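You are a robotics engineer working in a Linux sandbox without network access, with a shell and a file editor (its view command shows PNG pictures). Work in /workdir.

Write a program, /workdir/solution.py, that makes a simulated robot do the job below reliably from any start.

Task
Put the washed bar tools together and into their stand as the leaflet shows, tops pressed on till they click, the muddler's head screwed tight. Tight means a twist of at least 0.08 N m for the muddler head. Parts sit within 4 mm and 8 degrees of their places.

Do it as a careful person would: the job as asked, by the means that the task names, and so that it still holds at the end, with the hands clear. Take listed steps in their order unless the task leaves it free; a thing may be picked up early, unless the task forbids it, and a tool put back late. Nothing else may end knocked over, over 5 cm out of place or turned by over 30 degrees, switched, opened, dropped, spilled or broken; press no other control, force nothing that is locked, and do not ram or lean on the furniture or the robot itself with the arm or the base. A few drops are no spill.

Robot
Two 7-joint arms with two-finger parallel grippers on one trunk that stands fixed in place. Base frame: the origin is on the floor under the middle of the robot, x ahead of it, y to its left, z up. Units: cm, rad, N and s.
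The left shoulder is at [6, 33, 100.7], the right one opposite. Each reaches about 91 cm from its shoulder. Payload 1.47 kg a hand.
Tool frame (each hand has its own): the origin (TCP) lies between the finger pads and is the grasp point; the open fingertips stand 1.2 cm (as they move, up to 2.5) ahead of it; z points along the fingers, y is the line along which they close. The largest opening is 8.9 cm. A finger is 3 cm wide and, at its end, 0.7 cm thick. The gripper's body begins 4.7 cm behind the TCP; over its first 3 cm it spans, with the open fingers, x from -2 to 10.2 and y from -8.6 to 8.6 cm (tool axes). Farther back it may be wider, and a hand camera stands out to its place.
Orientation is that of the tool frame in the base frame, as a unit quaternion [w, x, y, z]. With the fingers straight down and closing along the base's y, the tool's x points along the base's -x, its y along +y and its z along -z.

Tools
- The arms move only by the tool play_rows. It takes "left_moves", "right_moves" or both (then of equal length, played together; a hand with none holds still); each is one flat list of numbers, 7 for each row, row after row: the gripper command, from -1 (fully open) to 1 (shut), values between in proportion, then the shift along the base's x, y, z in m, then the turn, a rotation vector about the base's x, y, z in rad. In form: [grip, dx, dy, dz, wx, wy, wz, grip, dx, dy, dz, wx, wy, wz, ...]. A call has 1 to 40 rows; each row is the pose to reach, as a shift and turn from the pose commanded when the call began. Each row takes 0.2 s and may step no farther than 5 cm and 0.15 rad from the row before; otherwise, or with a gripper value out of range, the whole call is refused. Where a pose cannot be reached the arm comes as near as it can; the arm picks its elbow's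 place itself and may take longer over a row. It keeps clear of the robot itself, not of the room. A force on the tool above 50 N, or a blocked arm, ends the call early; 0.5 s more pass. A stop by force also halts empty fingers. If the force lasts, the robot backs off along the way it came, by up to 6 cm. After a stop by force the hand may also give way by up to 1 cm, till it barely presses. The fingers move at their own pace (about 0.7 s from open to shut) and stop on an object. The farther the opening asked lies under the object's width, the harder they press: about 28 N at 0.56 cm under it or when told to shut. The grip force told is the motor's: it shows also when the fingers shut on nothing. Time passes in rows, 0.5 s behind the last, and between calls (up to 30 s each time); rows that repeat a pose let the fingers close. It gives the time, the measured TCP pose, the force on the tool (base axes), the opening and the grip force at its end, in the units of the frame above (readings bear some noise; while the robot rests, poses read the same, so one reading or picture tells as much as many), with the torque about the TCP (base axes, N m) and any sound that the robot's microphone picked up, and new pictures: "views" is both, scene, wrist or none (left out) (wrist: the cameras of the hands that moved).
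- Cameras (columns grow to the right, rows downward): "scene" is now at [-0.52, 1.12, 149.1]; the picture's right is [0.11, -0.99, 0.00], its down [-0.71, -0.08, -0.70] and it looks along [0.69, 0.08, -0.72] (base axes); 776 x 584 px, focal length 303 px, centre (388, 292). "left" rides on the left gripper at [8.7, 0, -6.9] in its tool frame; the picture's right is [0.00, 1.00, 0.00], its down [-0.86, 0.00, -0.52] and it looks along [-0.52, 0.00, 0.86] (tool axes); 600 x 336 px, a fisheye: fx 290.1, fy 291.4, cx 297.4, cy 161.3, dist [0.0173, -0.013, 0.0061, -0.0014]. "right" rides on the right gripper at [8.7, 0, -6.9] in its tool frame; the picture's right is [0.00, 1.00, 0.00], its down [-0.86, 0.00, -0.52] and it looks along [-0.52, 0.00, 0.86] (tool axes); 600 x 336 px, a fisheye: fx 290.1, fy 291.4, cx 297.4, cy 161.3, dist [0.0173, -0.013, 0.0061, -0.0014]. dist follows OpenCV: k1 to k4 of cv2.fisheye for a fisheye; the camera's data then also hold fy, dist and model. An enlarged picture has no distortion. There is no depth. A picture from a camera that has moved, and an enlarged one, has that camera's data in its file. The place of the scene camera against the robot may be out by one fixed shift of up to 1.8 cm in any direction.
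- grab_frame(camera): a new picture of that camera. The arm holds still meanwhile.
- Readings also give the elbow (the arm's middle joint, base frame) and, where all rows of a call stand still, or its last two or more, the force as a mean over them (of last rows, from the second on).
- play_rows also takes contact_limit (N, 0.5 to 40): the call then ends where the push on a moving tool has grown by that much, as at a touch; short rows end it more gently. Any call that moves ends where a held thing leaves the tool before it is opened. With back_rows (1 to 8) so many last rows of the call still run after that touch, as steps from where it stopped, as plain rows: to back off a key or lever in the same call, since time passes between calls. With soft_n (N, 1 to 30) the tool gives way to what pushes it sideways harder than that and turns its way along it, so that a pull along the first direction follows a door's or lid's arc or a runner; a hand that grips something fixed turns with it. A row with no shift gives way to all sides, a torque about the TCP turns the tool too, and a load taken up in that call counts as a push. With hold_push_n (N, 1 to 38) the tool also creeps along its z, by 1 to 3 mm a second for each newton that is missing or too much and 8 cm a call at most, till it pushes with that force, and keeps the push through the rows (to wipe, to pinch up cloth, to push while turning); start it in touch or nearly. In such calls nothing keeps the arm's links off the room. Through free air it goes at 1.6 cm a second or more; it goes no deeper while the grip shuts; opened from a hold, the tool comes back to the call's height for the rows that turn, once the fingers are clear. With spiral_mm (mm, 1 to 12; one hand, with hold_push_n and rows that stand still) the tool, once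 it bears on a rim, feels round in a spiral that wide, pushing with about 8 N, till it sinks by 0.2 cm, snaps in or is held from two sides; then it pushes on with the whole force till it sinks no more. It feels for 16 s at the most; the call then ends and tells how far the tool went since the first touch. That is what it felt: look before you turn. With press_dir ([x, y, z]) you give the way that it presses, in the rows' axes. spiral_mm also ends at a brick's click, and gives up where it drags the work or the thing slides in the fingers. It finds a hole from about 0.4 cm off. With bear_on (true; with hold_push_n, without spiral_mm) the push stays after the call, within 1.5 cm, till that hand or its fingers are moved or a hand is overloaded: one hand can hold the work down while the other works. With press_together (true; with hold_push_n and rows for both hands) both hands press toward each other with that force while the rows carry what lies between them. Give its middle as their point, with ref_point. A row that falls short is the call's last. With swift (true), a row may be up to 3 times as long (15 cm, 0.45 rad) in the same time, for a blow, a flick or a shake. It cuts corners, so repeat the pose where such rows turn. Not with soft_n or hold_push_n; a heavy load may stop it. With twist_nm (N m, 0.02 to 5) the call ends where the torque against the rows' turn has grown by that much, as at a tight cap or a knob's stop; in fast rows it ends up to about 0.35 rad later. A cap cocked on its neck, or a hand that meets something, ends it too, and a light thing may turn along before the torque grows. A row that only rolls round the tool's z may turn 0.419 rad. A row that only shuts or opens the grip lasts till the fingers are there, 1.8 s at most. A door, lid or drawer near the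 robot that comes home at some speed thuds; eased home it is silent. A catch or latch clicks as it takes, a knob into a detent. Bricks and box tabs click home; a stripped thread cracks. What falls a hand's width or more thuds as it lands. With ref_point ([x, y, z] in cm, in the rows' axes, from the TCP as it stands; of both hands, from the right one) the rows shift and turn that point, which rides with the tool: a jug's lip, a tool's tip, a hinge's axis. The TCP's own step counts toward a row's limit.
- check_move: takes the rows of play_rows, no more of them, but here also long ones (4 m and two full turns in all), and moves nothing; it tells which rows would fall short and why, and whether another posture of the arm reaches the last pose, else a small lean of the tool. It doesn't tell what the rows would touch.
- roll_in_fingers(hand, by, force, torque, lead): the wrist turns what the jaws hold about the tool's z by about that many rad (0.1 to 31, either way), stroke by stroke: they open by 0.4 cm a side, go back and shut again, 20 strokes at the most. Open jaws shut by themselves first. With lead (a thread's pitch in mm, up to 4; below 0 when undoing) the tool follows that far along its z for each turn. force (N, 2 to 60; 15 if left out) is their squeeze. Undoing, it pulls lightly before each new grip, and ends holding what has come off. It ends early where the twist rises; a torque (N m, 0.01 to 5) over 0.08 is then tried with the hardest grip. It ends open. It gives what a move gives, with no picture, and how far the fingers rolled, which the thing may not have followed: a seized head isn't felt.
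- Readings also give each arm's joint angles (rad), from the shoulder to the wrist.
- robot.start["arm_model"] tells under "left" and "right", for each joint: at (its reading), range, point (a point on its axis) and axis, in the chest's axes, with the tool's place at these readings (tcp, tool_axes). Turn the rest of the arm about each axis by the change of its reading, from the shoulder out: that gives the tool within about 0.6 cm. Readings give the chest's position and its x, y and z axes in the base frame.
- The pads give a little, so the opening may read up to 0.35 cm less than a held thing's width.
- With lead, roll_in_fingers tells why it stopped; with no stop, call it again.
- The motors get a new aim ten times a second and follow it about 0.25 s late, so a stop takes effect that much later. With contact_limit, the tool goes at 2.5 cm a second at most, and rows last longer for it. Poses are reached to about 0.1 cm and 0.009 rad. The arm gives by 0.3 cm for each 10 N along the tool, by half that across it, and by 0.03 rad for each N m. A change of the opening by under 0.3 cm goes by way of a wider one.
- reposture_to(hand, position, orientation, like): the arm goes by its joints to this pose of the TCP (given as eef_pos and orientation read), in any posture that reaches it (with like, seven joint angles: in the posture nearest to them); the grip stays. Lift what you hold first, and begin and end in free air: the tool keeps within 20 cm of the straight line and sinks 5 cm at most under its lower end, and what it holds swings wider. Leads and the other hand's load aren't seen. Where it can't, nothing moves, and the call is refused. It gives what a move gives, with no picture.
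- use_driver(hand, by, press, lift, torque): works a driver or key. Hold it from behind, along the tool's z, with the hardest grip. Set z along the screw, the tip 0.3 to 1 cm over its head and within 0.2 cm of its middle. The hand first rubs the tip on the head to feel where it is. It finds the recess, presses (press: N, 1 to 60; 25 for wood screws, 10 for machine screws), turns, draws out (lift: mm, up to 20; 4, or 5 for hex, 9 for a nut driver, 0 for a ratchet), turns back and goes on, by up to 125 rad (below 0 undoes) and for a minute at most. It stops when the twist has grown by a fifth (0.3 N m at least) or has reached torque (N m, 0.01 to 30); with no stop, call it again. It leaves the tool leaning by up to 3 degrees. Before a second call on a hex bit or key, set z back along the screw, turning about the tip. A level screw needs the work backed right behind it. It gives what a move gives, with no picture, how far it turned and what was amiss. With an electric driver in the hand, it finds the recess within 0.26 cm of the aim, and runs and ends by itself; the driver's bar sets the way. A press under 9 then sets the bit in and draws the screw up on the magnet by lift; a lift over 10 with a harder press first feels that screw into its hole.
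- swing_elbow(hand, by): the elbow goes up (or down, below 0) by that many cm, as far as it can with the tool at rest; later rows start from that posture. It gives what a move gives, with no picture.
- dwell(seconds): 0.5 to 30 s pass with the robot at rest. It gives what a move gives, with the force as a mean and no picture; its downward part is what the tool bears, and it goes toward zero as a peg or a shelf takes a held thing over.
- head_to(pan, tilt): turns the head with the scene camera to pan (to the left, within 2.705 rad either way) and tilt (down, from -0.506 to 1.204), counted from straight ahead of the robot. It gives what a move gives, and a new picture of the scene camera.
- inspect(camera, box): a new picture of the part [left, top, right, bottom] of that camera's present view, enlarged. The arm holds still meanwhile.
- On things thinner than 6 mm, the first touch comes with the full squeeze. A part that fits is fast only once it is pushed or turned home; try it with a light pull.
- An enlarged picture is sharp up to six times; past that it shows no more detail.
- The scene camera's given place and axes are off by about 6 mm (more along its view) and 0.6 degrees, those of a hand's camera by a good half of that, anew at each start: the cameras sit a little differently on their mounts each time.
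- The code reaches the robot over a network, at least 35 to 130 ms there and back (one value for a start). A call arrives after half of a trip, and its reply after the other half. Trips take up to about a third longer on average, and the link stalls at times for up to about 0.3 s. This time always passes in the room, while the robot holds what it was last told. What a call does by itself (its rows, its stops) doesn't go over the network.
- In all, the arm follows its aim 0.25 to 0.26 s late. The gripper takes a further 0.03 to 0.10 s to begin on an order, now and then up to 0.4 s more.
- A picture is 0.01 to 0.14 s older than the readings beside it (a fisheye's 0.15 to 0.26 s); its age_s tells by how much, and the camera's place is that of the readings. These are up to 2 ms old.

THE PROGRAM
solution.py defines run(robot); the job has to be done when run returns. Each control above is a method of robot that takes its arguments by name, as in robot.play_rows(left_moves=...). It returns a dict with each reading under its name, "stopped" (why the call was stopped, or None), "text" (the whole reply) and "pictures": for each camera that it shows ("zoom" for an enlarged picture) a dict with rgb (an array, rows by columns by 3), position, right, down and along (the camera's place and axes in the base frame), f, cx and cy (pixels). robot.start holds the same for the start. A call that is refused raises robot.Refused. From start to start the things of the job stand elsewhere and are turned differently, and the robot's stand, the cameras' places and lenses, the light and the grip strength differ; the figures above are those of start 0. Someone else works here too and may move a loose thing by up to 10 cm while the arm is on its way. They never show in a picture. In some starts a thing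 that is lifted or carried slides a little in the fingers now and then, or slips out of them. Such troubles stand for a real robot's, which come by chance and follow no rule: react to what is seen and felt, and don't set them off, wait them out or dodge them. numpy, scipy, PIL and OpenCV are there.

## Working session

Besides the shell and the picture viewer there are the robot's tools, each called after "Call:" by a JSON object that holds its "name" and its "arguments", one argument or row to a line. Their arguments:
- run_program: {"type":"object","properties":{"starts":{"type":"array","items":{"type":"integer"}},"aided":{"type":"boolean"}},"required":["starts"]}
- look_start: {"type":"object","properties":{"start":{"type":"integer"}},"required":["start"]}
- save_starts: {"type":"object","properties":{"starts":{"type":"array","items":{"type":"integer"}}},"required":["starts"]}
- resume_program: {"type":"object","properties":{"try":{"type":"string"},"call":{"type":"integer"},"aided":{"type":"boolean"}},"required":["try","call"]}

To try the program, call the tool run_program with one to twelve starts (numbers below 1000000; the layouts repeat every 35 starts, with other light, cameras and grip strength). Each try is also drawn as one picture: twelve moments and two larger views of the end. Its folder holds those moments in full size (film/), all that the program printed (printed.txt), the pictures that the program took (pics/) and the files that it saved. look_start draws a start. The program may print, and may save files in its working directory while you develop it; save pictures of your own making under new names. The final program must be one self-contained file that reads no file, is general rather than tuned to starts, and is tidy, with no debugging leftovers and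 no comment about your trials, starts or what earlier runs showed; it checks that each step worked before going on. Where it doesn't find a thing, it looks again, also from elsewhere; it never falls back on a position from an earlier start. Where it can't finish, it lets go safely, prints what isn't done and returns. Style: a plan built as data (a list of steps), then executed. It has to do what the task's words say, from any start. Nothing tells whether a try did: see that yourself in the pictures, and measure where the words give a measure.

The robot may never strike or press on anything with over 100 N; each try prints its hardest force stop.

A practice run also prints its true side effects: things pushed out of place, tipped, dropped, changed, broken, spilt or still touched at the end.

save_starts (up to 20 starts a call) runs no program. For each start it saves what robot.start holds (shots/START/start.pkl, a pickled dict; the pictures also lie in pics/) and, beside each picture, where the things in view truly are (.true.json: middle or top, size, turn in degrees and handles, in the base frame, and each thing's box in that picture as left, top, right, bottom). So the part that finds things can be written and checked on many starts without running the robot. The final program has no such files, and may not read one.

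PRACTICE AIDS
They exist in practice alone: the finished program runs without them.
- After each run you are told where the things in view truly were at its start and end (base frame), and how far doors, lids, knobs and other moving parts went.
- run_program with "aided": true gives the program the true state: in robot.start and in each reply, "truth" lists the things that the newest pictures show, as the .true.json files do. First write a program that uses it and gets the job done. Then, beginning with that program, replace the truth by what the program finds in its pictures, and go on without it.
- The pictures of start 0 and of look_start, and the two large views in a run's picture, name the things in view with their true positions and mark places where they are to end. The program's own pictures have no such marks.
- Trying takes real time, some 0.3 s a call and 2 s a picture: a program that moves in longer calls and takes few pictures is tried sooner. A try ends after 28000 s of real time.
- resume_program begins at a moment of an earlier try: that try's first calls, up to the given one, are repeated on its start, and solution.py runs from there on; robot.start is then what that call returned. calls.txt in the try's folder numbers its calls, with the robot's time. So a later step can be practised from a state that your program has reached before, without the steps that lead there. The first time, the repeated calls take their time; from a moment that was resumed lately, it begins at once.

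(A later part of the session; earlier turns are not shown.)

```bash
cd /workdir; cat dev/src/p5_world.py
```

```text
# --------------------------------------------------------------------------
# Keeping track of where things are
# --------------------------------------------------------------------------

LOOSE = ('body', 'top', 'cap', 'bottle', 'handle', 'head', 'reamer', 'large thimble', 'small thimble')
RACKED = ('stirrer 1', 'stirrer 2', 'julep', 'pourer', 'pick 1', 'pick 2', 'pick 3', 'pick 4')
# Other things that may stand near, with the corners of the part of the counter to search, from the stand.
LEFT, BACK, RIGHT = ((-22, 20), (20, 55)), ((10, -30), (36, 35)), ((-22, -68), (22, -38))
BYSTANDERS = {'red syrup': LEFT, 'green syrup': LEFT, 'carafe': BACK, 'kettle': BACK, 'cup 1': RIGHT, 'cup 2': RIGHT}
# Parts that go on other parts: the host, the height of the part's foot on it, and how deep the two overlap.
MOUNTS = {'top': ('body', 8.9, 0.9), 'cap': ('top', 3.7, 1.45), 'pourer': ('bottle', 8.3, 1.3),
          'head': ('handle', 12.9, 0.9)}
WORK_AREA = (np.array([-22.0, -44.0]), np.array([22.0, 44.0]))
SLENDER = ('pick', 'stirrer', 'julep')
SURE, GOOD, LIKELY, DOUBTFUL = 0.72, 0.65, 0.5, 0.33


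class Goal(namedtuple('Goal', 'base point depth axes', defaults=[None])):
    """Where a part's foot is to rest: a point of its base, that deep under the rim; with no base, in the open."""

    @property
    def pose(self):
        if not self.base:
            return Pose(self.point, self.axes)
        return Pose(self.base.pose.apply(self.point), about_z(self.base.pose.yaw))

    @property
    def host(self):
        return self.base if self.base and isinstance(self.base.shape, Turned) else None


class Eyes:
    """The three cameras."""

    def __init__(self, link, hands):
        self.link, self.hands = link, {hand.name: hand for hand in hands}
        self.cameras = {'scene': Camera('scene', 1.5), **{name: Camera(name, 0.4) for name in self.hands}}
        self.plain = {name: self._view(name, picture) for name, picture in link.readings['pictures'].items()}
        self.on_tool = {name: hand.pose.inverse() @ self.plain[name].stated for name, hand in self.hands.items()}

    def _view(self, name, picture):
        limbs = [(hand.pose, gripper(hand.gap), 0.03 if hand.name == name else 0.3) for hand in self.hands.values()]
        limbs += [(Pose(), hand.arm.limbs(hand.joints), 1.0) for hand in self.hands.values() if hand.name != name]
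        return View(picture, self.cameras[name], limbs)

    def turn_head(self, pan, tilt):
        self.plain['scene'] = self._view('scene', self.link.call('head_to', pan=pan, tilt=tilt)['pictures']['scene'])
        return self.plain['scene']

    def steady(self):
        self.link.call('dwell', seconds=0.5)

    def whole(self, name):
        return self._view(name, self.link.call('grab_frame', camera=name)['pictures'][name])

    def part(self, name, frame):
        reply = self.link.call('inspect', camera=name, box=[int(x) for x in frame])
        return self._view(name, reply['pictures']['zoom'])

    def frame(self, name, points):
        """The part of a camera's present view that takes in the points."""
        plain = self.plain[name]
        place = self.hands[name].pose @ self.on_tool[name] if name in self.hands else plain.stated
        uv = np.clip(plain.project(points, place @ plain.camera.mount), 0, plain.size)
        size = np.clip(np.ptp(uv, axis=0) + 10, 120, plain.size)
        corner = np.clip((uv.min(0) + uv.max(0) - size) / 2, 0, plain.size - size)
        return (*corner, *(corner + size))

    def zoom(self, name, points):
        return self.part(name, self.frame(name, points))

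    def aim_at(self, hand, point, heading, pitch, height):
        """The tool pose at this height from which the hand's camera sees the point above the fingers."""
        camera = Pose(R=attitude(heading, pitch)) @ self.on_tool[hand.name]
        ray = camera.R @ [0, -0.15, 1]
        return Pose(point + ray * (height + camera.p[2] - point[2]) / ray[2] - camera.p, attitude(heading, pitch))


def corners(low, high):
    return np.array(list(itertools.product(*zip(low, high))), float)


def around(point, reach):
    return point + corners([-reach] * 3, [reach] * 3)


def lattice(low, high, step):
    """The middles of level square tiles that cover a rectangle."""
    counts = np.maximum(1, np.ceil((high - low) / step))
    xs, ys = ((a + b) / 2 + step * (np.arange(n) - (n - 1) / 2) for a, b, n in zip(low, high, counts))
    return [np.array([x, y]) for x in xs for y in ys]


class World:
    """All things, and how they are found and followed in the pictures."""

    def __init__(self, hands):
        self.hands = hands
        self.things = {name: Thing(name) for name in ('stand', 'rack', *LOOSE, *RACKED, *BYSTANDERS)}
        self.stand, self.rack = self['stand'], self['rack']

    def __getitem__(self, name):
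        return self.things[name]

    def known(self, *but):
        return [thing for thing in self.things.values() if thing.pose and thing not in but]

    def missing(self):
        """The things of the job that are not found, and any other that was seen before and has gone."""
        return [thing for thing in self.things.values()
                if not thing.pose and (thing.name not in BYSTANDERS or thing.last_pose)]

    def area(self, margin=0.0):
        return self.stand.pose.p[:2] + WORK_AREA[0] - margin, self.stand.pose.p[:2] + WORK_AREA[1] + margin

    def goal(self, thing):
        """Where a part is to end."""
        if thing.name in MOUNTS:
            host, height, depth = MOUNTS[thing.name]
            return Goal(self[host], height * UP, depth)
        return Goal(self.stand, self.stand.shape.seat(thing.name, HOLE_DEPTH), HOLE_DEPTH)

    def rack_seat(self, thing):
        depth = MOUNTS[thing.name][2] if thing.name in MOUNTS else HOLE_DEPTH
        return Goal(self.rack, self.rack.shape.seat(thing.name, depth), depth)

    def homes(self, thing):
        """The seats in which a part may be found."""
        goals = [self.goal(thing)] if thing.name in LOOSE + RACKED else []
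        goals += [self.rack_seat(thing)] if thing.name in RACKED else []
        return [goal for goal in goals if goal.base.pose]

    def in_place(self, thing):
        goal = self.goal(thing)
        if not (thing.pose and goal.base.pose) or (goal.host and not self.in_place(goal.host)):
            return False
        off = thing.pose.apply(goal.depth * UP) - goal.pose.apply(goal.depth * UP)
        return (norm(level(off)) < (0.35 if goal.host else 0.5) and -0.7 < off[2] < 0.35 and thing.pose.tilt < 7
                and (not thing.shape.blade or abs(wrapped(thing.pose.yaw - goal.pose.yaw, 180)) < 7))

    def sunk(self, thing):
        """How far a thing must rise to come out of whatever it stands in."""
        cloud = thing.cloud()
        foot = cloud[cloud[:, 2].argmin()]
        rims = [other.cloud()[:, 2].max() for other in self.known(thing) if (
            other.shape.solid.distance(other.pose.local(foot[None]))[0] < 0 if isinstance(other.shape, Block)
            else other.pose.p[2] < foot[2] - 1 and norm(level(thing.middle - other.middle)) < other.shape.radius)]
        return max(0, max(rims, default=0) - foot[2])

    def refit(self, thing, views, pose=None, reaches=(0.35, 0.2, 0.1, 0.06)):
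        """Fit a thing that rests at about this pose, with the freedom that its support leaves it."""
        pose, others, slender = pose or thing.pose, self.known(thing), thing.kind in SLENDER
        if isinstance(thing.shape, Block):
            doubt = (1, 1, 0, 0, 0, 0.1)
        elif pose.tilt > 12:
            doubt = (1, 1, 0, 0, 0, 0.2)
        elif pose.p[2] < COUNTER + 0.3:
            doubt = (1, 1, 0, 0, 0, 0)
        elif slender:
            doubt = (0.1, 0.1, 0, 0.05, 0.05, 0.3 if thing.shape.blade else 0)
        else:
            doubt = (0.15, 0.15, 0, 0.01, 0.01, 0)
        best = fit(thing.shape, pose, views, doubt, reaches, others)
        if slender and pose.tilt < 12 and best.score < GOOD:
            pivot = pose.apply(HOLE_DEPTH / 2 * UP)
            upright = Pose(pivot - HOLE_DEPTH / 2 * UP, about_z(pose.yaw))
            leaning = [upright.turned(turn(0.07 * way), pivot) for way in circle(0.7, 1)]
            best = best_of([best, *(fit(thing.shape, start, views, doubt, reaches, others) for start in leaning)])
        return best

    def move_block(self, block, pose):
        """Note a block's new pose; what stands in it goes along."""
        held, change = [hand.load for hand in self.hands], pose @ block.pose.inverse()
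        riders = [thing for thing in self.known(block, *held) if not thing.on_counter()
                  and block.shape.solid.distance(block.pose.local(thing.pose.at_height(COUNTER + 1).p[None]))[0] < 0]
        for thing in (block, *riders):
            thing.pose = change @ thing.pose

    def follow_block(self, block, view):
        """Refit a block in a close view."""
        others, shifts = self.known(block), square(0.6, 0.05)
        scores = scan(view, block.shape, block.anchor, shifts, others, spacing=6) - 0.6 * norm(shifts) ** 2
        found = fit(block.shape, block.anchor + shifts[scores.argmax()], [view], (0.2, 0.2, 0, 0, 0, 0), (0.1, 0.06),
                    others)
        self.move_block(block, found.pose if found.score > LIKELY else block.anchor)

    def track_block(self, block, views):
        """Follow a block in the head's views, even if it has been moved far."""
        self.move_block(block, block.anchor)
        found = self.refit(block, views)
        pose = found.pose if found.score > LIKELY else self.find_block(block, views, *self.area())
        if pose and norm(pose.apply(block.shape.skin) - block.cloud()).max() > 0.3:
            block.anchor, block.faint = pose, False
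            self.move_block(block, pose)

    def refit_load(self, hand, views):
        """Find how the load sits in the fingers, where it may have slid or swung."""
        thing, tool = hand.load, hand.pose
        pose = tool @ hand.hold
        across = unit(np.cross(tool.R[:, 1], pose.axis))
        frame = Pose(hand.pinch(pose), np.column_stack([across, np.cross(pose.axis, across), pose.axis]))

        def attempt(slide, swing, play=0.5):
            start = frame @ Pose(slide * UP, about_y(swing)) @ frame.inverse() @ pose
            doubt = (0.5, 0.1, play, 0.03, 0.2 if thing.kind in SLENDER else 0.4 * play + 0.01,
                     0.4 if thing.shape.blade else 0)
            found = fit(thing.shape, start, views, doubt, (0.3, 0.15, 0.08, 0.05), self.known(thing), frame)
            return self.by_its_foot(thing, found.pose, frame, views) if thing.shape.blade else found

        unmoved, best = attempt(0, 0, play=0.01), attempt(0, 0)
        if unmoved.score < SURE:
            best = best_of(attempt(*start) for start in itertools.product((0.4, 0, -0.4, -0.8, -1.2, -1.7), fan(5, 1)))
        if best.score < LIKELY:
            swung = itertools.product((0, -0.6, -1.2), fan(6, 4)[3:])
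            slid = itertools.product((-2.3, -3, -3.7), fan(8, 1))
            best = best_of([best, *(attempt(*start) for start in (*swung, *slid))])
        if best.score < unmoved.score + 0.04:
            best = unmoved
        if best.score > DOUBTFUL:
            hand.hold, thing.pose = tool.inverse() @ best.pose, best.pose

    def by_its_foot(self, thing, pose, pinch, views):
        """A load's fit with its foot counting for half, as a blade near the hand's lens outweighs all else."""
        foot, others, shifts, head = Foot(thing.shape, 1.0), self.known(thing), square(0.6, 0.04), views[-1]
        scores = scan(head, foot, pose, shifts, others, blur=0.6, spacing=1) - 0.3 * norm(shifts) ** 2
        lever = pose.p - pinch.p
        start = pose.turned(turn(np.cross(lever, shifts[scores.argmax()]) / (lever @ lever)), pinch.p)
        swung = fit(foot, start, [head], (0, 0, 0, 0.1, 0.1, 0), (0.12, 0.08), others, pinch).pose
        return best_of(Fit(p, np.mean([likeness(shape, p, views, others) for shape in (thing.shape, foot)]))
                       for p in (pose, swung))

    def shows(self, thing, view):
        """Whether enough of a thing is in view to tell if it is there."""
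        others = self.known(thing)
        blocks = [other for other in others if isinstance(other.shape, Block)]
        edges = thing.pose.apply(thing.shape.edges(thing.pose.local(view.pose.p), 0.4)[0])
        above_holes = np.all([block.shape.solid.distance(block.pose.local(edges)) > 0 for block in blocks], 0)
        seen = view.clear(edges[above_holes], others)
        return len(seen) and seen.mean() > 0.55 and len(view.outline(thing.shape, thing.pose, others)[0]) > 25

    def check(self, things, views):
        """Follow those of the things that should show in the views; returns the ones that are not there."""
        gone = []
        for thing in things:
            telling = [view for view in views if not thing.faint and self.shows(thing, view)]
            if telling and max(likeness(thing.shape, thing.pose, [v], self.known(thing)) for v in telling) < DOUBTFUL:
                best = best_of(self.refit(thing, [view]) for view in telling)
                if best.score < DOUBTFUL:
                    gone.append(thing)
                elif best.score > LIKELY and thing.on_counter():
                    thing.pose = best.pose
        return gone

    def on_counter(self):
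        held = [hand.load for hand in self.hands]
        return [thing for thing in self.known(*held) if thing.on_counter()]

    def collides(self, thing, pose):
        """Whether a thing cannot be at this pose for another that is there."""
        cloud, middle = pose.apply(thing.shape.skin), pose.apply(thing.shape.centre)
        others = [other for other in self.known(thing) if not any(
            MOUNTS.get(a.name, [None])[0] == b.name for a, b in ((thing, other), (other, thing)))]
        return any(norm(middle - other.middle) < 1.5 or 'thimble' not in other.name
                   and (other.shape.depth(other.pose.local(cloud)) > 0.3).mean() > 0.03 for other in others)

    def assign(self, guesses, views):
        """Give things their places, surest first, and near ones before far ones. guesses is a list of (thing, pose)."""
        fits = []
        for thing, pose in guesses:
            pose, score = self.refit(thing, views, pose, (0.4, 0.2, 0.1))
            moved = norm(pose.p - thing.last_pose.p) if thing.last_pose else np.nan
            fits.append((score - 0.2 * (moved > 20), moved < 0.6, thing, pose))
        for score, stayed, thing, pose in sorted(fits, key=lambda f: -f[0]):
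            enough = DOUBTFUL if stayed or (thing.name in BYSTANDERS and not thing.last_pose) else LIKELY
            if not thing.pose and score > enough and not self.collides(thing, pose):
                thing.pose, thing.faint = pose, stayed

    def search_area(self, thing):
        """The corners of the part of the counter where a missing thing may be."""
        low, high = self.area()
        if not thing.last_pose:
            return low, high
        near = thing.last_pose.p[:2] - 14, thing.last_pose.p[:2] + 14
        return near if thing.name in BYSTANDERS else (np.minimum(low, near[0]), np.maximum(high, near[1]))

    def standing_guesses(self, thing, views, low, high):
        """Where within a rectangle a thing may stand on the counter, as judged from each view."""
        guesses = []
        for view in views:
            close = view.camera.name != 'scene'
            tile = 4 if close else max(7, 2 * thing.shape.radius)
            poses = [Pose([*xy, COUNTER]) for xy in lattice(low, high, tile)
                     if not close or norm(xy - view.pose.p[:2]) < 15]
            guesses += proposals(thing.shape, poses, tile / 2, [view], self.known(), 1 if close else 2)
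        if thing.last_pose:
            guesses += proposals(thing.shape, [Pose(thing.last_pose.at_height(COUNTER).p)], 2, views, self.known(), 1)
        return [(thing, pose) for pose in guesses]

    def find_block(self, block, views, low, high):
        """The pose of a block within a rectangle, or None."""
        poses = [Pose([*xy, COUNTER + block.shape.height], about_z(yaw))
                 for xy in lattice(low, high, 10) for yaw in fan(3, 5)]
        best = best_of(self.refit(block, views, pose, (0.8, 0.4, 0.2))
                       for pose in proposals(block.shape, poses, 5, views, self.known(block), 3))
        return best.pose if best.score > 0.4 else None

    def suspect_points(self, thing, views):
        """Where a fallen part may lie, and within what distance: by what is new in the head's views, or as it was."""
        shape, last, found = thing.shape, thing.last_pose.p, []
        for view in views:
            view.mark_unexplained(self.known(), solid=True)
            for pose in tumbled_poses(shape, [view], view, 3):
                middle, eye = pose.apply(shape.centre), view.pose.p
                point = eye + (middle - eye) * (COUNTER + 2.5 - eye[2]) / (middle[2] - eye[2])
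                support = sketch_support(view, shape, middle[None], pose.axis[None], 0.12)[0]
                found.append((support / (1 + (norm(level(point - last)) / 35) ** 2), point))
        points = []
        for _, point in sorted(found, key=lambda f: -f[0])[:4]:
            if all(norm(point - other) > 4 for other in points):
                points.append(point)
        host = self.goal(thing).host
        if host and host.pose and norm(level(host.middle - last)) < 6:
            points.insert(0, host.pose.apply(host.shape.length * UP))
        return [(point, 3.5) for point in points] + [(level(last) + (COUNTER + 2.5) * UP, 11)]

    def fit_fallen(self, thing, head, close, point):
        """The best fit near a point of a part that may lie at any tilt."""
        shape, others = thing.shape, self.known(thing)
        head = max(head, key=lambda view: -norm(view.project(point) - view.centre))
        for view in close:
            view.mark_unexplained(others)
        views = [head, *close]
        starts = [pose for lead in views[:2] for pose in tumbled_poses(shape, views, lead, 4, point[2] - 2.5)]
        starts = [spun(pose, spin) for pose in distinct(starts, 6) for spin in range(0, 180 if shape.blade else 1, 45)]
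        starts += [thing.last_pose, *(goal.pose for goal in self.homes(thing))]
        starts += [pose for _, pose in self.standing_guesses(thing, views[:2], point[:2] - 10, point[:2] + 10)]

        def attempt(pose):
            found = fit(shape, pose, views, (1, 1, 1, 0.2, 0.2, 0.3 if shape.blade else 0), (0.3, 0.15, 0.08), others,
                        pose @ Pose(shape.centre))
            seen = [view.novelty(shape, found.pose, others) for view in close]
            possible = (found.pose.apply(shape.skin)[:, 2].min() > COUNTER - 0.5 and sum(len(s) > 25 for s in seen) > 1
                        and np.concatenate(seen).mean() > 0.6 and not self.collides(thing, found.pose))
            return found if possible else Fit(pose, -1)

        best = best_of(attempt(pose) for pose in starts if norm(level(pose.p - point)) < 16)
        if best.score <= DOUBTFUL:
            return best
        twin = best_of(attempt(end_for_end(shape, best.pose) + 0.7 * slide * best.pose.axis) for slide in fan(1, 2))
        options = []
        for pose in [found.pose for found in (best, twin) if found.score > DOUBTFUL]:
            stayed = norm(pose.apply(shape.centre) - thing.last_pose.apply(shape.centre)) < 2
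            for start in (pose, *laid_flat(shape, pose)):
                found = self.refit(thing, views, self.at_rest(thing, start), (0.15, 0.08))
                weight = 1 + 0.15 * (start is not pose) + 0.1 * stayed * (pose.axis @ thing.last_pose.axis)
                options.append((weight * evidence(shape, found.pose, views, others), found))
        pose, score = max(options, key=lambda option: option[0])[1]
        moved = norm(pose.apply(shape.centre) - thing.last_pose.apply(shape.centre)) > 0.6
        thing.tumbled |= score > DOUBTFUL and (askew(pose) or thing.astray and moved)
        return Fit(end_for_end(shape, pose) if self.reversed(thing, pose, close) else pose, score)

    def reversed(self, thing, pose, views):
        """Whether a hollow part is really the other way round; the views are asked only once it has tumbled."""
        if not (thing.shape.hollow and thing.tumbled):
            return thing.shape.hollow and pose.tilt > 165
        as_is, turned = (evidence(thing.shape.hollow, p, views, self.known(thing))
                         for p in (pose, end_for_end(thing.shape, pose)))
        return turned > as_is + 6

    def at_rest(self, thing, pose):
        """The pose, moved onto the seat or surface that it all but rests on."""
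        shape, middle = thing.shape, pose.apply(thing.shape.centre)
        for home in self.homes(thing):
            if pose.tilt < 8 and norm(home.pose.p - pose.p) < 0.5:
                return Pose(home.pose.p, about_z(pose.yaw))
        if thing.name in LOOSE and abs(pose.axis[2]) > 0.99:
            pose = pose_along(shape, middle, np.sign(pose.axis[2]) * UP)
        floors = [COUNTER, *(block.pose.p[2] - z for block in (self.stand, self.rack) for z in (0, HOLE_DEPTH))]
        gaps = np.array(floors) - pose.apply(shape.skin)[:, 2].min()
        gap = gaps[np.abs(gaps).argmin()] if abs(gaps[0]) > 0.45 else gaps[0]
        return pose + gap * UP if abs(gap) < 0.5 else pose
```

```bash
cd /workdir; cat dev/src/p1_geometry.py dev/src/p2_arm.py
```

```text
"""Assemble the bar tool set in its stand, in the order of the leaflet.

Lengths are in cm and angles in degrees unless a name says otherwise. Every
part is found by fitting the edges of its known shape to the pictures.
"""
import contextlib
import functools
import itertools
from collections import namedtuple

import cv2
import numpy as np
from scipy.spatial import cKDTree
from scipy.spatial.transform import Rotation

# --------------------------------------------------------------------------
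# Geometry
# --------------------------------------------------------------------------

UP = np.array([0.0, 0.0, 1.0])


class Trouble(Exception):
    """A step did not go as planned; the message says what was seen or felt."""


class Blocked(Trouble):
    """An arm did not get to where it was sent."""


class Stuck(Trouble):
    """There is no way to do a step as things stand."""


def norm(v):
    return np.sqrt(np.einsum('...i,...i', v, v))


def unit(v):
    return v / (norm(v)[..., None] + 1e-12)


def level(v):
    return np.asarray(v) * [1, 1, 0]


def turn(rotvec):
    """Rotation matrix of a rotation vector (rad)."""
    return cv2.Rodrigues(np.asarray(rotvec, float))[0]


def rotvec(matrix):
    return Rotation.from_matrix(matrix).as_rotvec()


def about_z(degrees):
    return turn([0, 0, np.radians(degrees)])


def about_y(degrees):
    return turn([0, np.radians(degrees), 0])


def bearing(v):
    return np.degrees(np.arctan2(v[1], v[0]))


def wrapped(degrees, period=360):
    return (degrees + period / 2) % period - period / 2


def fan(step, count):
    """Angles to both sides of 0, smallest first."""
    return sorted(range(-count * step, count * step + 1, step), key=abs)


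class Pose:
    """A position p and a rotation matrix R."""

    def __init__(self, p=(0, 0, 0), R=None):
        self.p = np.array(p, float)
        self.R = np.eye(3) if R is None else R

    def __matmul__(self, other):
        return Pose(self.apply(other.p), self.R @ other.R)

    def __add__(self, shift):
        return Pose(self.p + shift, self.R)

    def inverse(self):
        R = np.linalg.inv(self.R)
        return Pose(-R @ self.p, R)

    def apply(self, points):
        return np.asarray(points) @ self.R.T + self.p

    def local(self, points):
        return (np.asarray(points) - self.p) @ self.R

    def at_height(self, z):
        return Pose([self.p[0], self.p[1], z], self.R)

    def turned(self, R, centre):
        return Pose(centre + R @ (self.p - centre), R @ self.R)

    @property
    def axis(self):
        return self.R[:, 2]

    @property
    def tilt(self):
        return np.degrees(np.arccos(np.clip(self.R[2, 2], -1, 1)))

    @property
    def yaw(self):
        return bearing(self.R[:, 1]) - 90


def askew(pose):
    return 15 < pose.tilt < 165


def spun(pose, degrees):
    return pose @ Pose(R=about_z(degrees))


def line(a, b, step, turn_step=0.13):
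    """Poses from a (left out) to b, at most step cm and turn_step rad apart."""
    w = rotvec(b.R @ a.R.T)
    n = int(max(1, np.ceil(norm(b.p - a.p) / step), np.ceil(norm(w) / turn_step)))
    return [Pose(a.p + (b.p - a.p) * i / n, turn(w * i / n) @ a.R) for i in range(1, n + 1)]


def polyline(poses, step, turn_step=0.13):
    return [p for a, b in zip(poses, poses[1:]) for p in line(a, b, step, turn_step)]


def attitude(heading, pitch):
    """Tool axes: fingers leaning from straight down toward heading, camera on top."""
    return about_z(heading) @ about_y(-pitch) @ np.diag([1.0, -1.0, -1.0])


class Boxes:
    """A rigid set of boxes, each given as (centre, axes, half sizes)."""

    def __init__(self, boxes):
        self.centres, self.axes, self.halves = (np.array(x, float) for x in zip(*boxes))
        self._rows = self.axes.transpose(2, 0, 1).copy()
        self._origins, self._halves = (self._rows * self.centres).sum(2)[..., None], self.halves.T[..., None]

    def _local(self, points):
        """The points' coordinates by axis, box and point."""
        return self._rows @ points.T - self._origins

    def distance(self, points):
        """Signed distance from each point to the nearest box."""
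        d = np.abs(self._local(points)) - self._halves
        return (np.sqrt((np.maximum(d, 0) ** 2).sum(0)) + np.minimum(d.max(0), 0)).min(0)

    def hides(self, points, eye, margin=0.0):
        """Which points have a box between them and the eye; the eye's own housing does not count."""
        start, end, half = self._local(points), self._local(eye[None]), self._halves + margin
        a, b = (-half - start) / (end - start + 1e-9), (half - start) / (end - start + 1e-9)
        crossed = np.maximum(np.minimum(a, b).max(0), 0) < np.minimum(np.maximum(a, b).min(0), 1)
        return (crossed & (np.abs(end) > half + 1).any(0)).any(0)

    def bounds(self):
        return self.skin.min(0), self.skin.max(0)

    def skin(self):
        points = []
        for centre, axes, half in zip(self.centres, self.axes, self.halves):
            grid = np.stack(np.meshgrid(*[np.linspace(-h, h, int(1.5 * h) + 2) for h in half]), -1)
            grid = grid.reshape(-1, 3)
            points.append(centre + grid[(np.abs(grid) > half - 1e-6).any(1)] @ axes.T)
        return np.vstack(points)


def box(low, high):
    low, high = np.array(low, float), np.array(high, float)
    return (low + high) / 2, np.eye(3), (high - low) / 2


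def bar(a, b, half_width, half_thickness, across=(1.0, 0.0, 0.0)):
    a, b = np.array(a, float), np.array(b, float)
    along = unit(b - a)
    across = unit(across - (along @ across) * along)
    axes = np.column_stack([across, np.cross(along, across), along])
    return (a + b) / 2, axes, (half_width, half_thickness, norm(b - a) / 2)


# --------------------------------------------------------------------------
# Arms and grippers
# --------------------------------------------------------------------------

FULL_GAP = 8.9
FINGER_HALF_WIDTH = 1.5
EASY_POSTURE = np.array([0.0, -0.2, 0.0, 1.9, 0.0, 1.0, 0.0])
LEVEL_POSTURE = np.array([-0.08, 0.72, 0.66, 1.9, -2.8, 0.9, 2.6])
GAPS = (0, 1, 2.2, 4.5, 6.7, 8.9)


def fingertip(gap):
    """How far the fingertips stand ahead of the TCP."""
    return np.interp(gap, GAPS, (2.45, 2.55, 2.55, 2.45, 2.0, 1.2))


@functools.lru_cache(64)
def gripper(gap):
    """The gripper's shape in the tool frame: fingers, their links, body, camera and wrist."""
    tip, y = fingertip(gap), gap / 2
    link_y = np.interp(gap, GAPS, (5.1, 5.6, 6.2, 7.2, 7.9, 8.6))
    link_z = np.interp(gap, GAPS, (-3.7, -3.9, -4.1, -4.6, -5.6, -6.9))
    boxes = [box([-2.3, -5.1, -8], [2.3, 5.1, -4.7]), box([-3.7, -5.1, -16], [3.7, 5.1, -8]),
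             box([-5.8, -1.6, -12.2], [-3, 1.6, -8.1]), box([-3.8, -3.8, -29], [3.8, 5.5, -16]),
             box([7.4, -1.7, -10], [11.1, 1.7, -6.4]), bar([3.7, 0, -12.5], [9.2, 0, -9], 1.2, 1, (0, 1, 0))]
    for s in (1, -1):
        boxes += [bar([0, s * (y + 0.45), tip], [0, s * (y + 0.45), tip - 2], FINGER_HALF_WIDTH, 0.45),
                  bar([0, s * (y + 0.75), tip - 2], [0, s * (y + 0.75), tip - 5], FINGER_HALF_WIDTH, 0.75),
                  bar([0, s * (y + 1), tip - 4.5], [0, s * (link_y - 0.3), link_z - 0.3], 0.9, 0.6),
                  bar([0, s * (link_y - 0.6), link_z], [0, s * 4.3, -9.5], 0.9, 0.6)]
    return Boxes(boxes)


class Kinematics:
    """One arm's joints, and how they follow the tool."""

    def __init__(self, model, chest):
        self.zero = np.array(model['at'])
        self.low, self.high = np.array(model['range']).T
        self.points = chest.apply(model['point'])
        self.axes = unit(np.array(model['axis'])) @ chest.R.T
        self.tool = chest @ Pose(model['tcp'], np.array(model['tool_axes']).T)
        self.shoulder = self.points[0]

    def forward(self, q):
        """The tool's pose, and a point on and the direction of each joint's axis."""
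        R, t = np.eye(3), np.zeros(3)
        points, axes = np.empty((7, 3)), np.empty((7, 3))
        for i, (point, axis, angle) in enumerate(zip(self.points, self.axes, q - self.zero)):
            points[i], axes[i] = R @ point + t, R @ axis
            R = R @ turn(axis * angle)
            t = points[i] - R @ point
        return Pose(t, R) @ self.tool, points, axes

    def solve(self, pose, q, rounds=60):
        """The joint angles nearest to q that give the pose, or None."""
        for _ in range(rounds):
            tool, points, axes = self.forward(q)
            error = np.r_[(pose.p - tool.p) / 30, rotvec(pose.R @ tool.R.T)]
            if norm(error) < 2e-3:
                return q
            J = np.vstack([np.cross(axes, tool.p - points).T / 30, axes.T])
            dq = J.T @ np.linalg.solve(J @ J.T + 1e-3 * np.eye(6), error)
            q = np.clip(q + dq * min(1, 0.3 / np.abs(dq).max()), self.low, self.high)
        return None

    def limbs(self, q):
        """The shape of the arm from the shoulder to the wrist, whose motor stands out to one side."""
        tool, points, axes = self.forward(q)
        shoulder, elbow, wrist = points[[1, 3, 5]]
        return Boxes([bar(shoulder, elbow, 5.5, 5.5, axes[3]), bar(elbow, wrist, 5.5, 5.5, axes[3]),
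                      bar(wrist, tool.apply([0, 0, -24]), 5.5, 5.5, axes[5]),
                      bar(wrist, wrist + 9.5 * axes[5], 4.8, 4.8, axes[4])])

    def easy(self, q):
        """Whether a posture keeps off the joints' stops and off full stretch."""
        return (q > self.low + 0.08).all() and (q < self.high - 0.08).all() and q[3] > 0.62

    def follow(self, q, poses):
        """The postures along a row of poses, or None where the arm cannot follow smoothly."""
        postures = []
        for pose in poses:
            new = self.solve(pose, q, 8)
            if new is None or not self.easy(new) or np.abs(new - q).max() > 0.6:
                return None
            q = new
            postures.append(q)
        return postures


class Link:
    """The connection to the robot; keeps its newest readings and what it heard."""

    def __init__(self, robot):
        self.robot = robot
        self.readings = robot.start
        self.sounds = []

    def call(self, name, **arguments):
        try:
            reply = getattr(self.robot, name)(**arguments)
        except self.robot.Refused as refusal:
            raise Trouble(f'{name} was refused: {refusal}') from None
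        if 'left_eef_pos' in reply:
            self.readings = reply
        for text in reply['text'].splitlines():
            if text.startswith('heard:'):
                self.sounds += text[6:].replace(',', ' ').split()
        return reply


class Hand:
    """One arm with its gripper, and the thing it holds (load, whose pose in the tool frame is hold)."""

    def __init__(self, link, name):
        start = link.readings
        self.link, self.name = link, name
        self.side = 1 if name == 'left' else -1
        chest = Pose(start['chest position'], np.array(start['chest axes']).T)
        self.arm = Kinematics(start['arm_model'][name], chest)
        self.aim, self.opening = self.pose, FULL_GAP
        self.load, self.hold, self.load_width = None, None, 0
        self.way_out, self.free_opening, self.origin = None, FULL_GAP, None

    def reading(self, what):
        return np.array(self.link.readings[f'{self.name}_{what}'], float)

    @property
    def pose(self):
        w, x, y, z = self.reading('orientation')
        return Pose(self.reading('eef_pos'), Rotation.from_quat([x, y, z, w]).as_matrix())

    @property
    def gap(self):
        return round(float(self.reading('finger_gap')), 2)

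    @property
    def joints(self):
        return self.reading('joint angles')

    def heading_to(self, point):
        return bearing(point - self.arm.shoulder)

    def pinch(self, pose):
        """The point of a part's axis that is nearest to the middle of the pads."""
        return pose.apply(pose.local(self.pose.apply([0, 0, 1.5]))[2] * UP)

    def take(self, thing):
        """Note that the fingers hold the thing, and have brought its axis midway between them."""
        tool, pose = self.pose, thing.pose
        closing, pinch = tool.R[:, 1], self.pinch(pose)
        pose = pose.turned(turn(np.cross(closing, pose.axis) * (closing @ pose.axis)), pinch)
        thing.pose = pose + closing * (closing @ (tool.p - pinch))
        self.load, self.hold, self.load_width = thing, tool.inverse() @ thing.pose, self.gap

    def _mind_load(self, stopped):
        thing = self.load
        if thing:
            thing.pose = self.pose @ self.hold
            if self.gap < 0.45 * self.load_width or 'left the tool' in (stopped or ''):
                self.load = None
                thing.lose(astray=True)
                raise Trouble(f'the {thing.name} left the fingers')

    def play(self, poses, opening=None, **options):
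        """Pass through the poses, one a row. Returns why it stopped, or None."""
        if opening is not None:
            self.opening = min(opening, FULL_GAP)
        stopped = None
        while poses and not stopped:
            batch, poses = poses[:40], poses[40:]
            rows = [np.r_[1 - 2 * self.opening / FULL_GAP, (pose.p - self.aim.p) / 100,
                          rotvec(pose.R @ self.aim.R.T)] for pose in batch]
            stopped = self.link.call('play_rows', **{f'{self.name}_moves': np.ravel(rows).tolist()},
                                     **options)['stopped']
            self.aim = self.pose if stopped or 'hold_push_n' in options else batch[-1]
            self._mind_load(stopped)
        return stopped

    def _arrive(self, pose, stopped=None):
        miss = norm(self.pose.p - pose.p)
        if miss > 0.6:
            self.aim = self.pose
        if stopped or miss > 2.0:
            raise Blocked(f'the {self.name} hand stopped: {stopped or "it fell short"}')

    def _touch(self, rows, force):
        stopped = self.play(rows, contact_limit=force)
        if stopped and 'as much as was asked' not in stopped:
            raise Blocked(f'the {self.name} hand stopped: {stopped}')
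        if 'leant on' in self.link.readings['text']:
            raise Blocked(f'the {self.name} arm touched something')
        return bool(stopped)

    def move(self, *poses, opening=None):
        """Go through free air by straight lines, and check that the tool got there."""
        rows = []
        for a, b in zip([self.aim, *poses], poses):
            rows += rows[-1:] + line(a, b, 2.5 if self.load else 4.0)
        self._arrive(poses[-1], self.play(rows, opening))

    def carry(self, *poses):
        """Take the load gently along straight lines; False if it touched something, and has backed off."""
        rows = [self.aim, *polyline([self.aim, *poses], 2.0)]
        if self._touch(rows[1:], 4):
            self.move(rows[max(0, np.argmin([norm(row.p - self.pose.p) for row in rows]) - 1)])
            return False
        self._arrive(poses[-1])
        return True

    def rise(self, z):
        """Go up to a height, or as near to it as the arm gets."""
        if self.aim.p[2] < z:
            self.play(line(self.aim, self.aim.at_height(z), 4.0))
            self.aim = self.pose

    def feel(self, shift, force, step):
        """Go slowly by a shift; True if something was touched on the way."""
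        return self._touch(line(self.aim, self.aim + shift, step), force)

    def grip(self, opening):
        self.play([self.aim], opening)

    def trim(self, tip, goal, tolerance=0.05):
        """Take up the joints' play: bring tip (tool frame) to goal."""
        for _ in range(4):
            error = goal - self.pose.apply(tip)
            if norm(error * [1, 1, 0.25]) < tolerance:
                return
            self.move(self.aim + error * max(0.65, 1 - 0.1 / norm(error)))

    def swing(self, pose, posture):
        """Go to a pose by the joints, ending in the given posture."""
        x, y, z, w = Rotation.from_matrix(pose.R).as_quat()
        stopped = self.link.call('reposture_to', hand=self.name, position=pose.p.tolist(),
                                 orientation=[w, x, y, z], like=list(posture))['stopped']
        self.aim = self.pose if stopped else pose
        self._mind_load(stopped)
        if stopped:
            raise Blocked(f'the {self.name} hand stopped: {stopped}')
```

```bash
cd /workdir/dev; cat rp.py; cat hook.py; ls ../runs | tail -15; sed -n 225,300p ../runs/021_start50/trace.txt | cut -c1-220
```

```text
from lib import *
import os
class Rec:
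    """Replays a logged try: job.link.call returns the recorded replies."""
    class Refused(Exception): pass
    def __init__(s,run):
        s.dir=f'/workdir/runs/{run}'; d=pickle.load(open(s.dir+'/log.pkl','rb')); s.log=d['log']; s.end=d['end']; s.file=dict(zip([0]+s.pics(),sorted({int(f.split('_')[0]) for f in os.listdir(s.dir+'/pics')}))) if os.path.isdir(s.dir+'/pics') and len(os.listdir(s.dir+'/pics'))>50 else None; s.start=s.withpics(d['start'],0); s.n=0
        s.job=Job(s); s.w=s.job.world
        n=[i for i,e in enumerate(s.log) if e['name']=='head_to'][0]+1; s.at(n-1); s.job.eyes.turn_head(0,0)
    def withpics(s,r,n):
        r=dict(r); r['pictures']={c:dict(p,rgb=cv2.imread(f'{s.dir}/pics/{s.file[n]:03d}_{c}.png')[...,::-1].copy() if s.file else np.full((584,776,3) if c=='scene' else (336,600,3),99,np.uint8)) for c,p in r['pictures'].items()}; return r
    def __getattr__(s,name):
        def f(**k):
            e=s.log[s.n]; s.n+=1; assert e['name']==name,(s.n,e['name'],name); return s.withpics(e['reply'],s.n)
        return f
    def at(s,n):
        """State just before call n+1."""
        s.n=n; j=s.job; sn=s.log[n]['snap'] if n<len(s.log) else s.end; P=lambda p:p and Pose(*p)
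        for k,p in sn['things'].items(): j.world[k].pose=P(p)
        for k,p in sn['mounts'].items(): j.eyes.cameras[k].mount=P(p)
        for h in j.hands:
            l,ho,aim=sn['hands'][h.name]; h.load=l and j.world[l]; h.hold=P(ho); h.aim=P(aim)
        j.link.readings=next((e['reply'] for e in s.log[:n][::-1] if 'left_eef_pos' in e['reply']),s.start)
        return j
    def view(s,n):
        """The view of call n (state must be set by at())."""
        e=s.log[n-1]; r=s.withpics(e['reply'],n); old=s.job.link.readings
        s.job.link.readings=next((e['reply'] for e in s.log[:n][::-1] if 'left_eef_pos' in e['reply']),s.start)
        v=s.job.eyes._view(e['args'].get('camera','scene'),list(r['pictures'].values())[0]); s.job.link.readings=old; v.truth=r.get('truth'); v.n=n; return v
    def pics(s): return [i+1 for i,e in enumerate(s.log) if e['reply']['pictures']]
def sup(v,t,others,n=300,pad=1.25,pose=None):
    pose=pose or t.pose; uv=v.project(pose.apply(t.shape.skin)); uv=np.clip(uv,-20,v.size+20); c=(uv.min(0)+uv.max(0))/2; h=(uv.max(0)-uv.min(0)).max()/2*pad+3; sc=n/2/h
    M=np.array([[sc,0,n/2-sc*c[0]],[0,sc,n/2-sc*c[1]]]); im=cv2.warpAffine(gam(np.clip(v.rgb,0,255),.7),M,(n,n),flags=cv2.INTER_CUBIC)
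    o=[x for x in others if x is not t]; s=v.support(t.shape,pose,o)
    for u,a in zip(v.outline(t.shape,pose,o)[1]*sc+M[:,2],s): cv2.circle(im,(int(u[0]*16),int(u[1]*16)),12,(0,255,0) if a>.4 else (255,0,255),-1,cv2.LINE_AA,4)
    cv=v.colour_votes(t.shape,pose,o)
    cv2.putText(im,'%s #%s e%.2f n%d c%d/%d'%(t.name,getattr(v,'n',''),s.mean() if len(s) else 0,len(s),cv.sum(),cv.size),(2,12),0,.42,(255,255,0)); return im


# ---- development hook: logging only ----
import pickle as _pk, time as _tm, traceback as _tb, builtins as _bi
_S = dict(job=None, log=[], t0=_tm.time(), out=open('trace.txt', 'w'))
def _say(*a):
    job = _S['job']
    _bi.print('#%d t%.0f' % (len(_S['log']), job.link.readings.get('t', 0) if job else 0), *a, file=_S['out'], flush=True)
def print(*a):
    import sys
    e = sys.exc_info()[1]
    if e is not None and not isinstance(e, Trouble): _say('BUG', _tb.format_exc()); _bi.print('BUG')
    _say('PRINT', *a); _bi.print('#%d' % len(_S['log']), *a)
def _P(p): return None if p is None else (p.p.copy(), p.R.copy())
def _f(p): return 'None' if p is None else '[%.2f %.2f %.2f] tilt %.1f yaw %.0f' % (*p.p, p.tilt, p.yaw)
def _snap():
    j = _S['job']
    return dict(things={n: _P(t.pose) for n, t in j.world.things.items()}, mounts={n: _P(c.mount) for n, c in j.eyes.cameras.items()},
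                hands={h.name: (h.load and h.load.name, _P(h.hold), _P(h.aim)) for h in j.hands}, fast=[t.name for t in j.fastened])
_call = Link.call
def _call2(self, name, **k):
    snap = _snap()
    try: r = _call(self, name, **k)
    except Trouble as e:
        _say('REFUSED', name, e); raise
    rec = {a: b for a, b in r.items() if a != 'pictures'}
    rec['pictures'] = {c: {a: b for a, b in p.items() if a != 'rgb'} for c, p in (r.get('pictures') or {}).items()}
    _S['log'].append(dict(name=name, args=k, reply=rec, snap=snap))
    heard = [l for l in r['text'].splitlines() if l.startswith('heard')]
    if heard or r.get('stopped') or 'hold_push_n' in k or 'twist_nm' in k:
        h = 'left' if 'left_moves' in k or k.get('hand') == 'left' else 'right'
        _say('  ', name, h, {a: b for a, b in k.items() if 'moves' not in a and a != 'press_dir'}, heard, (r.get('stopped') or '')[:90], r.get(h + '_eef_pos'), 'F', r.get(h + '_wrist_force'), 'T', r.get(h + '_torque'), 'g', r.get(h + '_finger_gap'))
    return r
Link.call = _call2
def _wrap(cls, name, show):
    old = getattr(cls, name)
    def new(*a, **k):
        t = _tm.time(); r = old(*a, **k)
        try:
            s = show(r, *a, **k)
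            if s: _say(name, s, '(%.0fs)' % (_tm.time() - t))
        except Exception: _say(_tb.format_exc())
        return r
    setattr(cls, name, new)
def _truth(thing, n=2):
    if not thing.pose: return ''
    T = [t for e in _S['log'][-n:][::-1] for t in e['reply'].get('truth') or []]
    T = [t for t in T if thing.kind.split()[-1] in t['name']]
    t = min(T, key=lambda t: norm(np.array(t['centre']) - thing.middle), default=None)
    return '' if not t else 'TRUE d%s yaw %s %s' % (np.round(thing.middle - t['centre'], 2), t['yaw'] + 90, {a: b for a, b in t.items() if 'tilt' in a or 'lean' in a})
def _way(w): return '%s p%.0f h%.0f r%.1f o%.1f' % (w.hand.name, 180 - w.tool.tilt, bearing(w.tool.axis), w.room, w.opening)
_fit = fit
def fit(*a, **k):
    r = _fit(*a, **k); _S['best'] = max(_S.get('best', -1), r.score); _S['n'] = _S.get('n', 0) + 1; _S['last'] = r.score; return r
_rl = World.refit_load
def _rl2(self, hand, views):
    old = hand.pose @ hand.hold; _S['best'] = -1; _S['n'] = 0
    try: _rl(self, hand, views)
    finally:
        new = hand.pose @ hand.hold
        _say('in hand', hand.load.name, _f(new), 'moved', np.round(new.p - old.p, 2), 'score %.2f n%d' % (_S['best'], _S['n']), _truth(hand.load))
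World.refit_load = _rl2
_wrap(Planner, 'transfer', lambda r, s, thing, *a: thing.name + ' ' + (_way(r.pick) + ' -> ' + _way(r.place) if r else 'NONE'))
_wrap(Planner, 'rescue', lambda r, s, thing, *a: thing.name + ' ' + _f(thing.pose) + ' ' + (_way(r.pick) + ' -> ' + _way(r.place) + ' m%.1f w%.2f ' % (r.grip.merit, r.grip.width) + (r.goal.base.name if r.goal.base else _f(r.goal.pose)) if r else 'NONE'))
_wrap(World, 'fit_fallen', lambda r, s, thing, head, close, point: '%s at %s views %d: %s score %.2f' % (thing.name, np.round(point, 1), len(close), _f(r.pose), r.score))
_wrap(Lookout, 'hunt', lambda r, s, thing, head: '%s %s %s' % (thing.name, _f(thing.pose), _truth(thing, 8)))
_wrap(Hand, 'carry', lambda r, *a: '' if r else 'BUMP')
_wrap(Planner, 'screwing', lambda r, *a: ' | '.join(_way(w) + ' arc %d' % w.arc for w in r) if r else 'NONE')
_rf = World.refit
def _rf2(*a, **k):
    r = _rf(*a, **k); _S['last'] = r.score; return r
World.refit = _rf2
_wrap(Lookout, 'confirm', lambda r, s, hand, thing: '%s %s score %.2f %s stand %s' % (thing.name, _f(thing.pose), _S['last'], _truth(thing), np.round(s.world.stand.pose.p[:2], 2)))
_id = Lookout.identify
def _id2(s, views):
    m = s.world.missing(); t = _tm.time(); _id(s, views)
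    if m: _say('identify', [(x.name, _f(x.pose), x.faint) for x in m] if len(m) < 6 else [x.name for x in s.world.missing()], '(%.0fs)' % (_tm.time() - t))
Lookout.identify = _id2
_wrap(Job, 'twist', lambda r, s, *a: '%.3f screwed %d' % (r, s.screwed))
_wrap(Lookout, 'look_over', lambda r, s: 'missing %s' % [t.name for t in s.world.missing()])
_wrap(Lookout, 'survey', lambda r, s: '\n' + '\n'.join('      %s %s' % (n, _f(t.pose)) for n, t in s.world.things.items()))
_wrap(Job, 'lower', lambda r, s, hand, goal: '%s %s short %.2f off %s' % (hand.load.name, r, s.short_of(hand, goal), np.round(((hand.pose @ hand.hold).p - goal.pose.p)[:2], 2)))
_wrap(Job, 'close_on', lambda r, s, hand, thing, width: '%s gap %.2f of %.2f F%s' % (thing.name, hand.gap, width, hand.reading('wrist_force')))
_init = Job.__init__
def _init2(self, robot):
    _init(self, robot); _S['job'] = self
Job.__init__ = _init2
_att = attempt
def attempt(job, step):
    _say('=====', step.action.__name__, step.part); r = _att(job, step); _dump(job.link.robot); return r
def _dump(robot):
    st = {a: b for a, b in robot.start.items() if a != 'pictures'}
    st['pictures'] = {c: {a: b for a, b in p.items() if a != 'rgb'} for c, p in robot.start['pictures'].items()}
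    _pk.dump(dict(start=st, log=_S['log'], end=_snap()), open('log.pkl', 'wb'))
_run = run
def run(robot):
    try: _run(robot)
    except Exception:
        _say(_tb.format_exc()); _bi.print(_tb.format_exc()[-400:])
    finally:
        import resource; _dump(robot); _say('real time %.0f s cpu %.0f s mem %.0f MB' % (_tm.time() - _S['t0'], _tm.process_time(), resource.getrusage(0).ru_maxrss / 1e3))
020_start48
020_start49
020_start50
020_start51
020_start53
021_start50
021_start71
021_start72
021_start73
021_start74
021_start75
021_start76
021_start78
021_start80
021_start86
#743 t1351 ===== put pick 1
#743 t1351 transfer pick 1 right p34 h27 r1.6 o3.0 -> right p33 h41 r1.6 o3.0 (0s)
#750 t1362 confirm pick 1 [45.03 -12.12 80.60] tilt 1.7 yaw -6 score 0.74 TRUE d[ 0.03  0.1  -0.  ] yaw -6.0 {'tilt': 2} stand [56.22  6.84] (1s)
#756 t1368 close_on pick 1 gap 1.18 of 1.18 F[-0.4 -0.4 -0.1] (1s)
#762 t1383 in hand pick 1 [50.06 4.84 86.33] tilt 0.7 yaw 9 moved [ 0.05 -0.02  0.  ] score 0.83 n2 TRUE d[0.03 0.09 0.03] yaw 7.0 {'tilt': 1}
#766 t1392    play_rows right {'contact_limit': 3} [] stopped in row 27 (right hand): the force on the tool changed by as much as was asked; the [49.78, 4.44, 90.53] F [-0.2, -0.4, 0.9] T [0.0, -0.01, 0.01] g 1.18
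#766 t1392 lower pick 1 True short 0.00 off [ 0.08 -0.03] (5s)
#770 t1394 confirm pick 1 [49.94 4.75 80.80] tilt 2.6 yaw 9 score 0.93 TRUE d[ 0.04  0.   -0.  ] yaw 7.0 {'tilt': 2} stand [56.25  6.82] (2s)
#774 t1400 ===== put pick 2
#774 t1400 transfer pick 2 left p24 h-55 r1.6 o3.0 -> left p25 h-66 r1.2 o3.0 (1s)
#781 t1414 confirm pick 2 [44.33 -19.12 80.60] tilt 1.7 yaw -6 score 0.74 TRUE d[ 0.06 -0.03 -0.  ] yaw -6.0 {'tilt': 2} stand [56.22  6.84] (1s)
#786 t1420 close_on pick 2 gap 1.17 of 1.18 F[ 0.2  0.1 -0.2] (1s)
#792 t1435 in hand pick 2 [50.14 1.27 86.43] tilt 0.4 yaw -14 moved [ 0.01 -0.02 -0.  ] score 0.80 n2 TRUE d[ 0.02 -0.05  0.13] yaw -11.0 {'tilt': 0}
#795 t1443    play_rows left {'contact_limit': 3} [] stopped in row 26 (left hand): the force on the tool changed by as much as was asked; the  [50.0, 1.24, 90.6] F [0.8, -0.4, -0.3] T [-0.08, 0.0, -0.01] g 1.17
#795 t1443 lower pick 2 True short 0.12 off [-0.   -0.05] (5s)
#799 t1446 confirm pick 2 [50.01 1.13 80.80] tilt 3.2 yaw -14 score 0.73 TRUE d[ 0.01 -0.01 -0.  ] yaw -11.0 {'tilt': 3} stand [56.26  6.73] (2s)
#803 t1451 ===== put pick 3
#803 t1451 transfer pick 3 right p42 h23 r1.6 o3.0 -> right p40 h65 r1.2 o3.0 (1s)
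#810 t1463 confirm pick 3 [50.46 -12.67 80.60] tilt 1.9 yaw -6 score 0.93 TRUE d[0.03 0.05 0.  ] yaw -6.0 {'tilt': 2} stand [56.22  6.84] (2s)
#815 t1468 close_on pick 3 gap 1.17 of 1.18 F[ 0.9 -0.9  0. ] (1s)
#821 t1479 in hand pick 3 [50.05 -2.43 86.40] tilt 0.4 yaw 37 moved [0.02 0.   0.  ] score 0.88 n2 TRUE d[0.02 0.09 0.  ] yaw 37.0 {'tilt': 0}
#826 t1489    play_rows right {'contact_limit': 3} [] stopped in row 27 (right hand): the force on the tool changed by as much as was asked; the [49.71, -3.17, 90.38] F [-0.2, -0.3, -0.1] T [0.01, 0.01, -0.01] g 1.19
#826 t1489 lower pick 3 True short 0.01 off [0.03 0.06] (5s)
#830 t1492 confirm pick 3 [50.06 -2.32 80.80] tilt 2.5 yaw 37 score 0.91 TRUE d[ 0.05  0.11 -0.  ] yaw 36.0 {'tilt': 2} stand [56.22  6.81] (2s)
#834 t1497 ===== put pick 4
#834 t1497 transfer pick 4 left p16 h-50 r1.6 o3.0 -> left p17 h-72 r1.2 o2.4 (0s)
#841 t1510 confirm pick 4 [49.69 -19.65 80.60] tilt 1.7 yaw -6 score 0.78 TRUE d[ 0.02  0.04 -0.  ] yaw -6.0 {'tilt': 2} stand [56.22  6.84] (1s)
#846 t1515 close_on pick 4 gap 1.16 of 1.18 F[ 0.1  0.8 -0.1] (1s)
#852 t1528 in hand pick 4 [50.16 -6.04 86.39] tilt 0.8 yaw -23 moved [ 0.06 -0.08  0.  ] score 0.69 n20 TRUE d[ 0.04 -0.07 -0.01] yaw -23.0 {'tilt': 1}
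#856 t1537    play_rows left {'contact_limit': 3} [] stopped in row 26 (left hand): the force on the tool changed by as much as was asked; the  [50.18, -6.43, 90.33] F [0.9, -0.2, 0.5] T [-0.01, 0.0, -0.01] g 1.16
#856 t1537 lower pick 4 True short -0.01 off [-0.01  0.01] (4s)
#860 t1540 confirm pick 4 [49.95 -6.02 80.80] tilt 3.4 yaw -24 score 0.76 TRUE d[ 0.01 -0.09 -0.  ] yaw -23.0 {'tilt': 3} stand [56.26  6.72] (2s)
#874 t1558 look_over missing [] (9s)
#874 t1558 PRINT all done
#874 t1558 real time 1532 s cpu 132 s mem 453 MB
```

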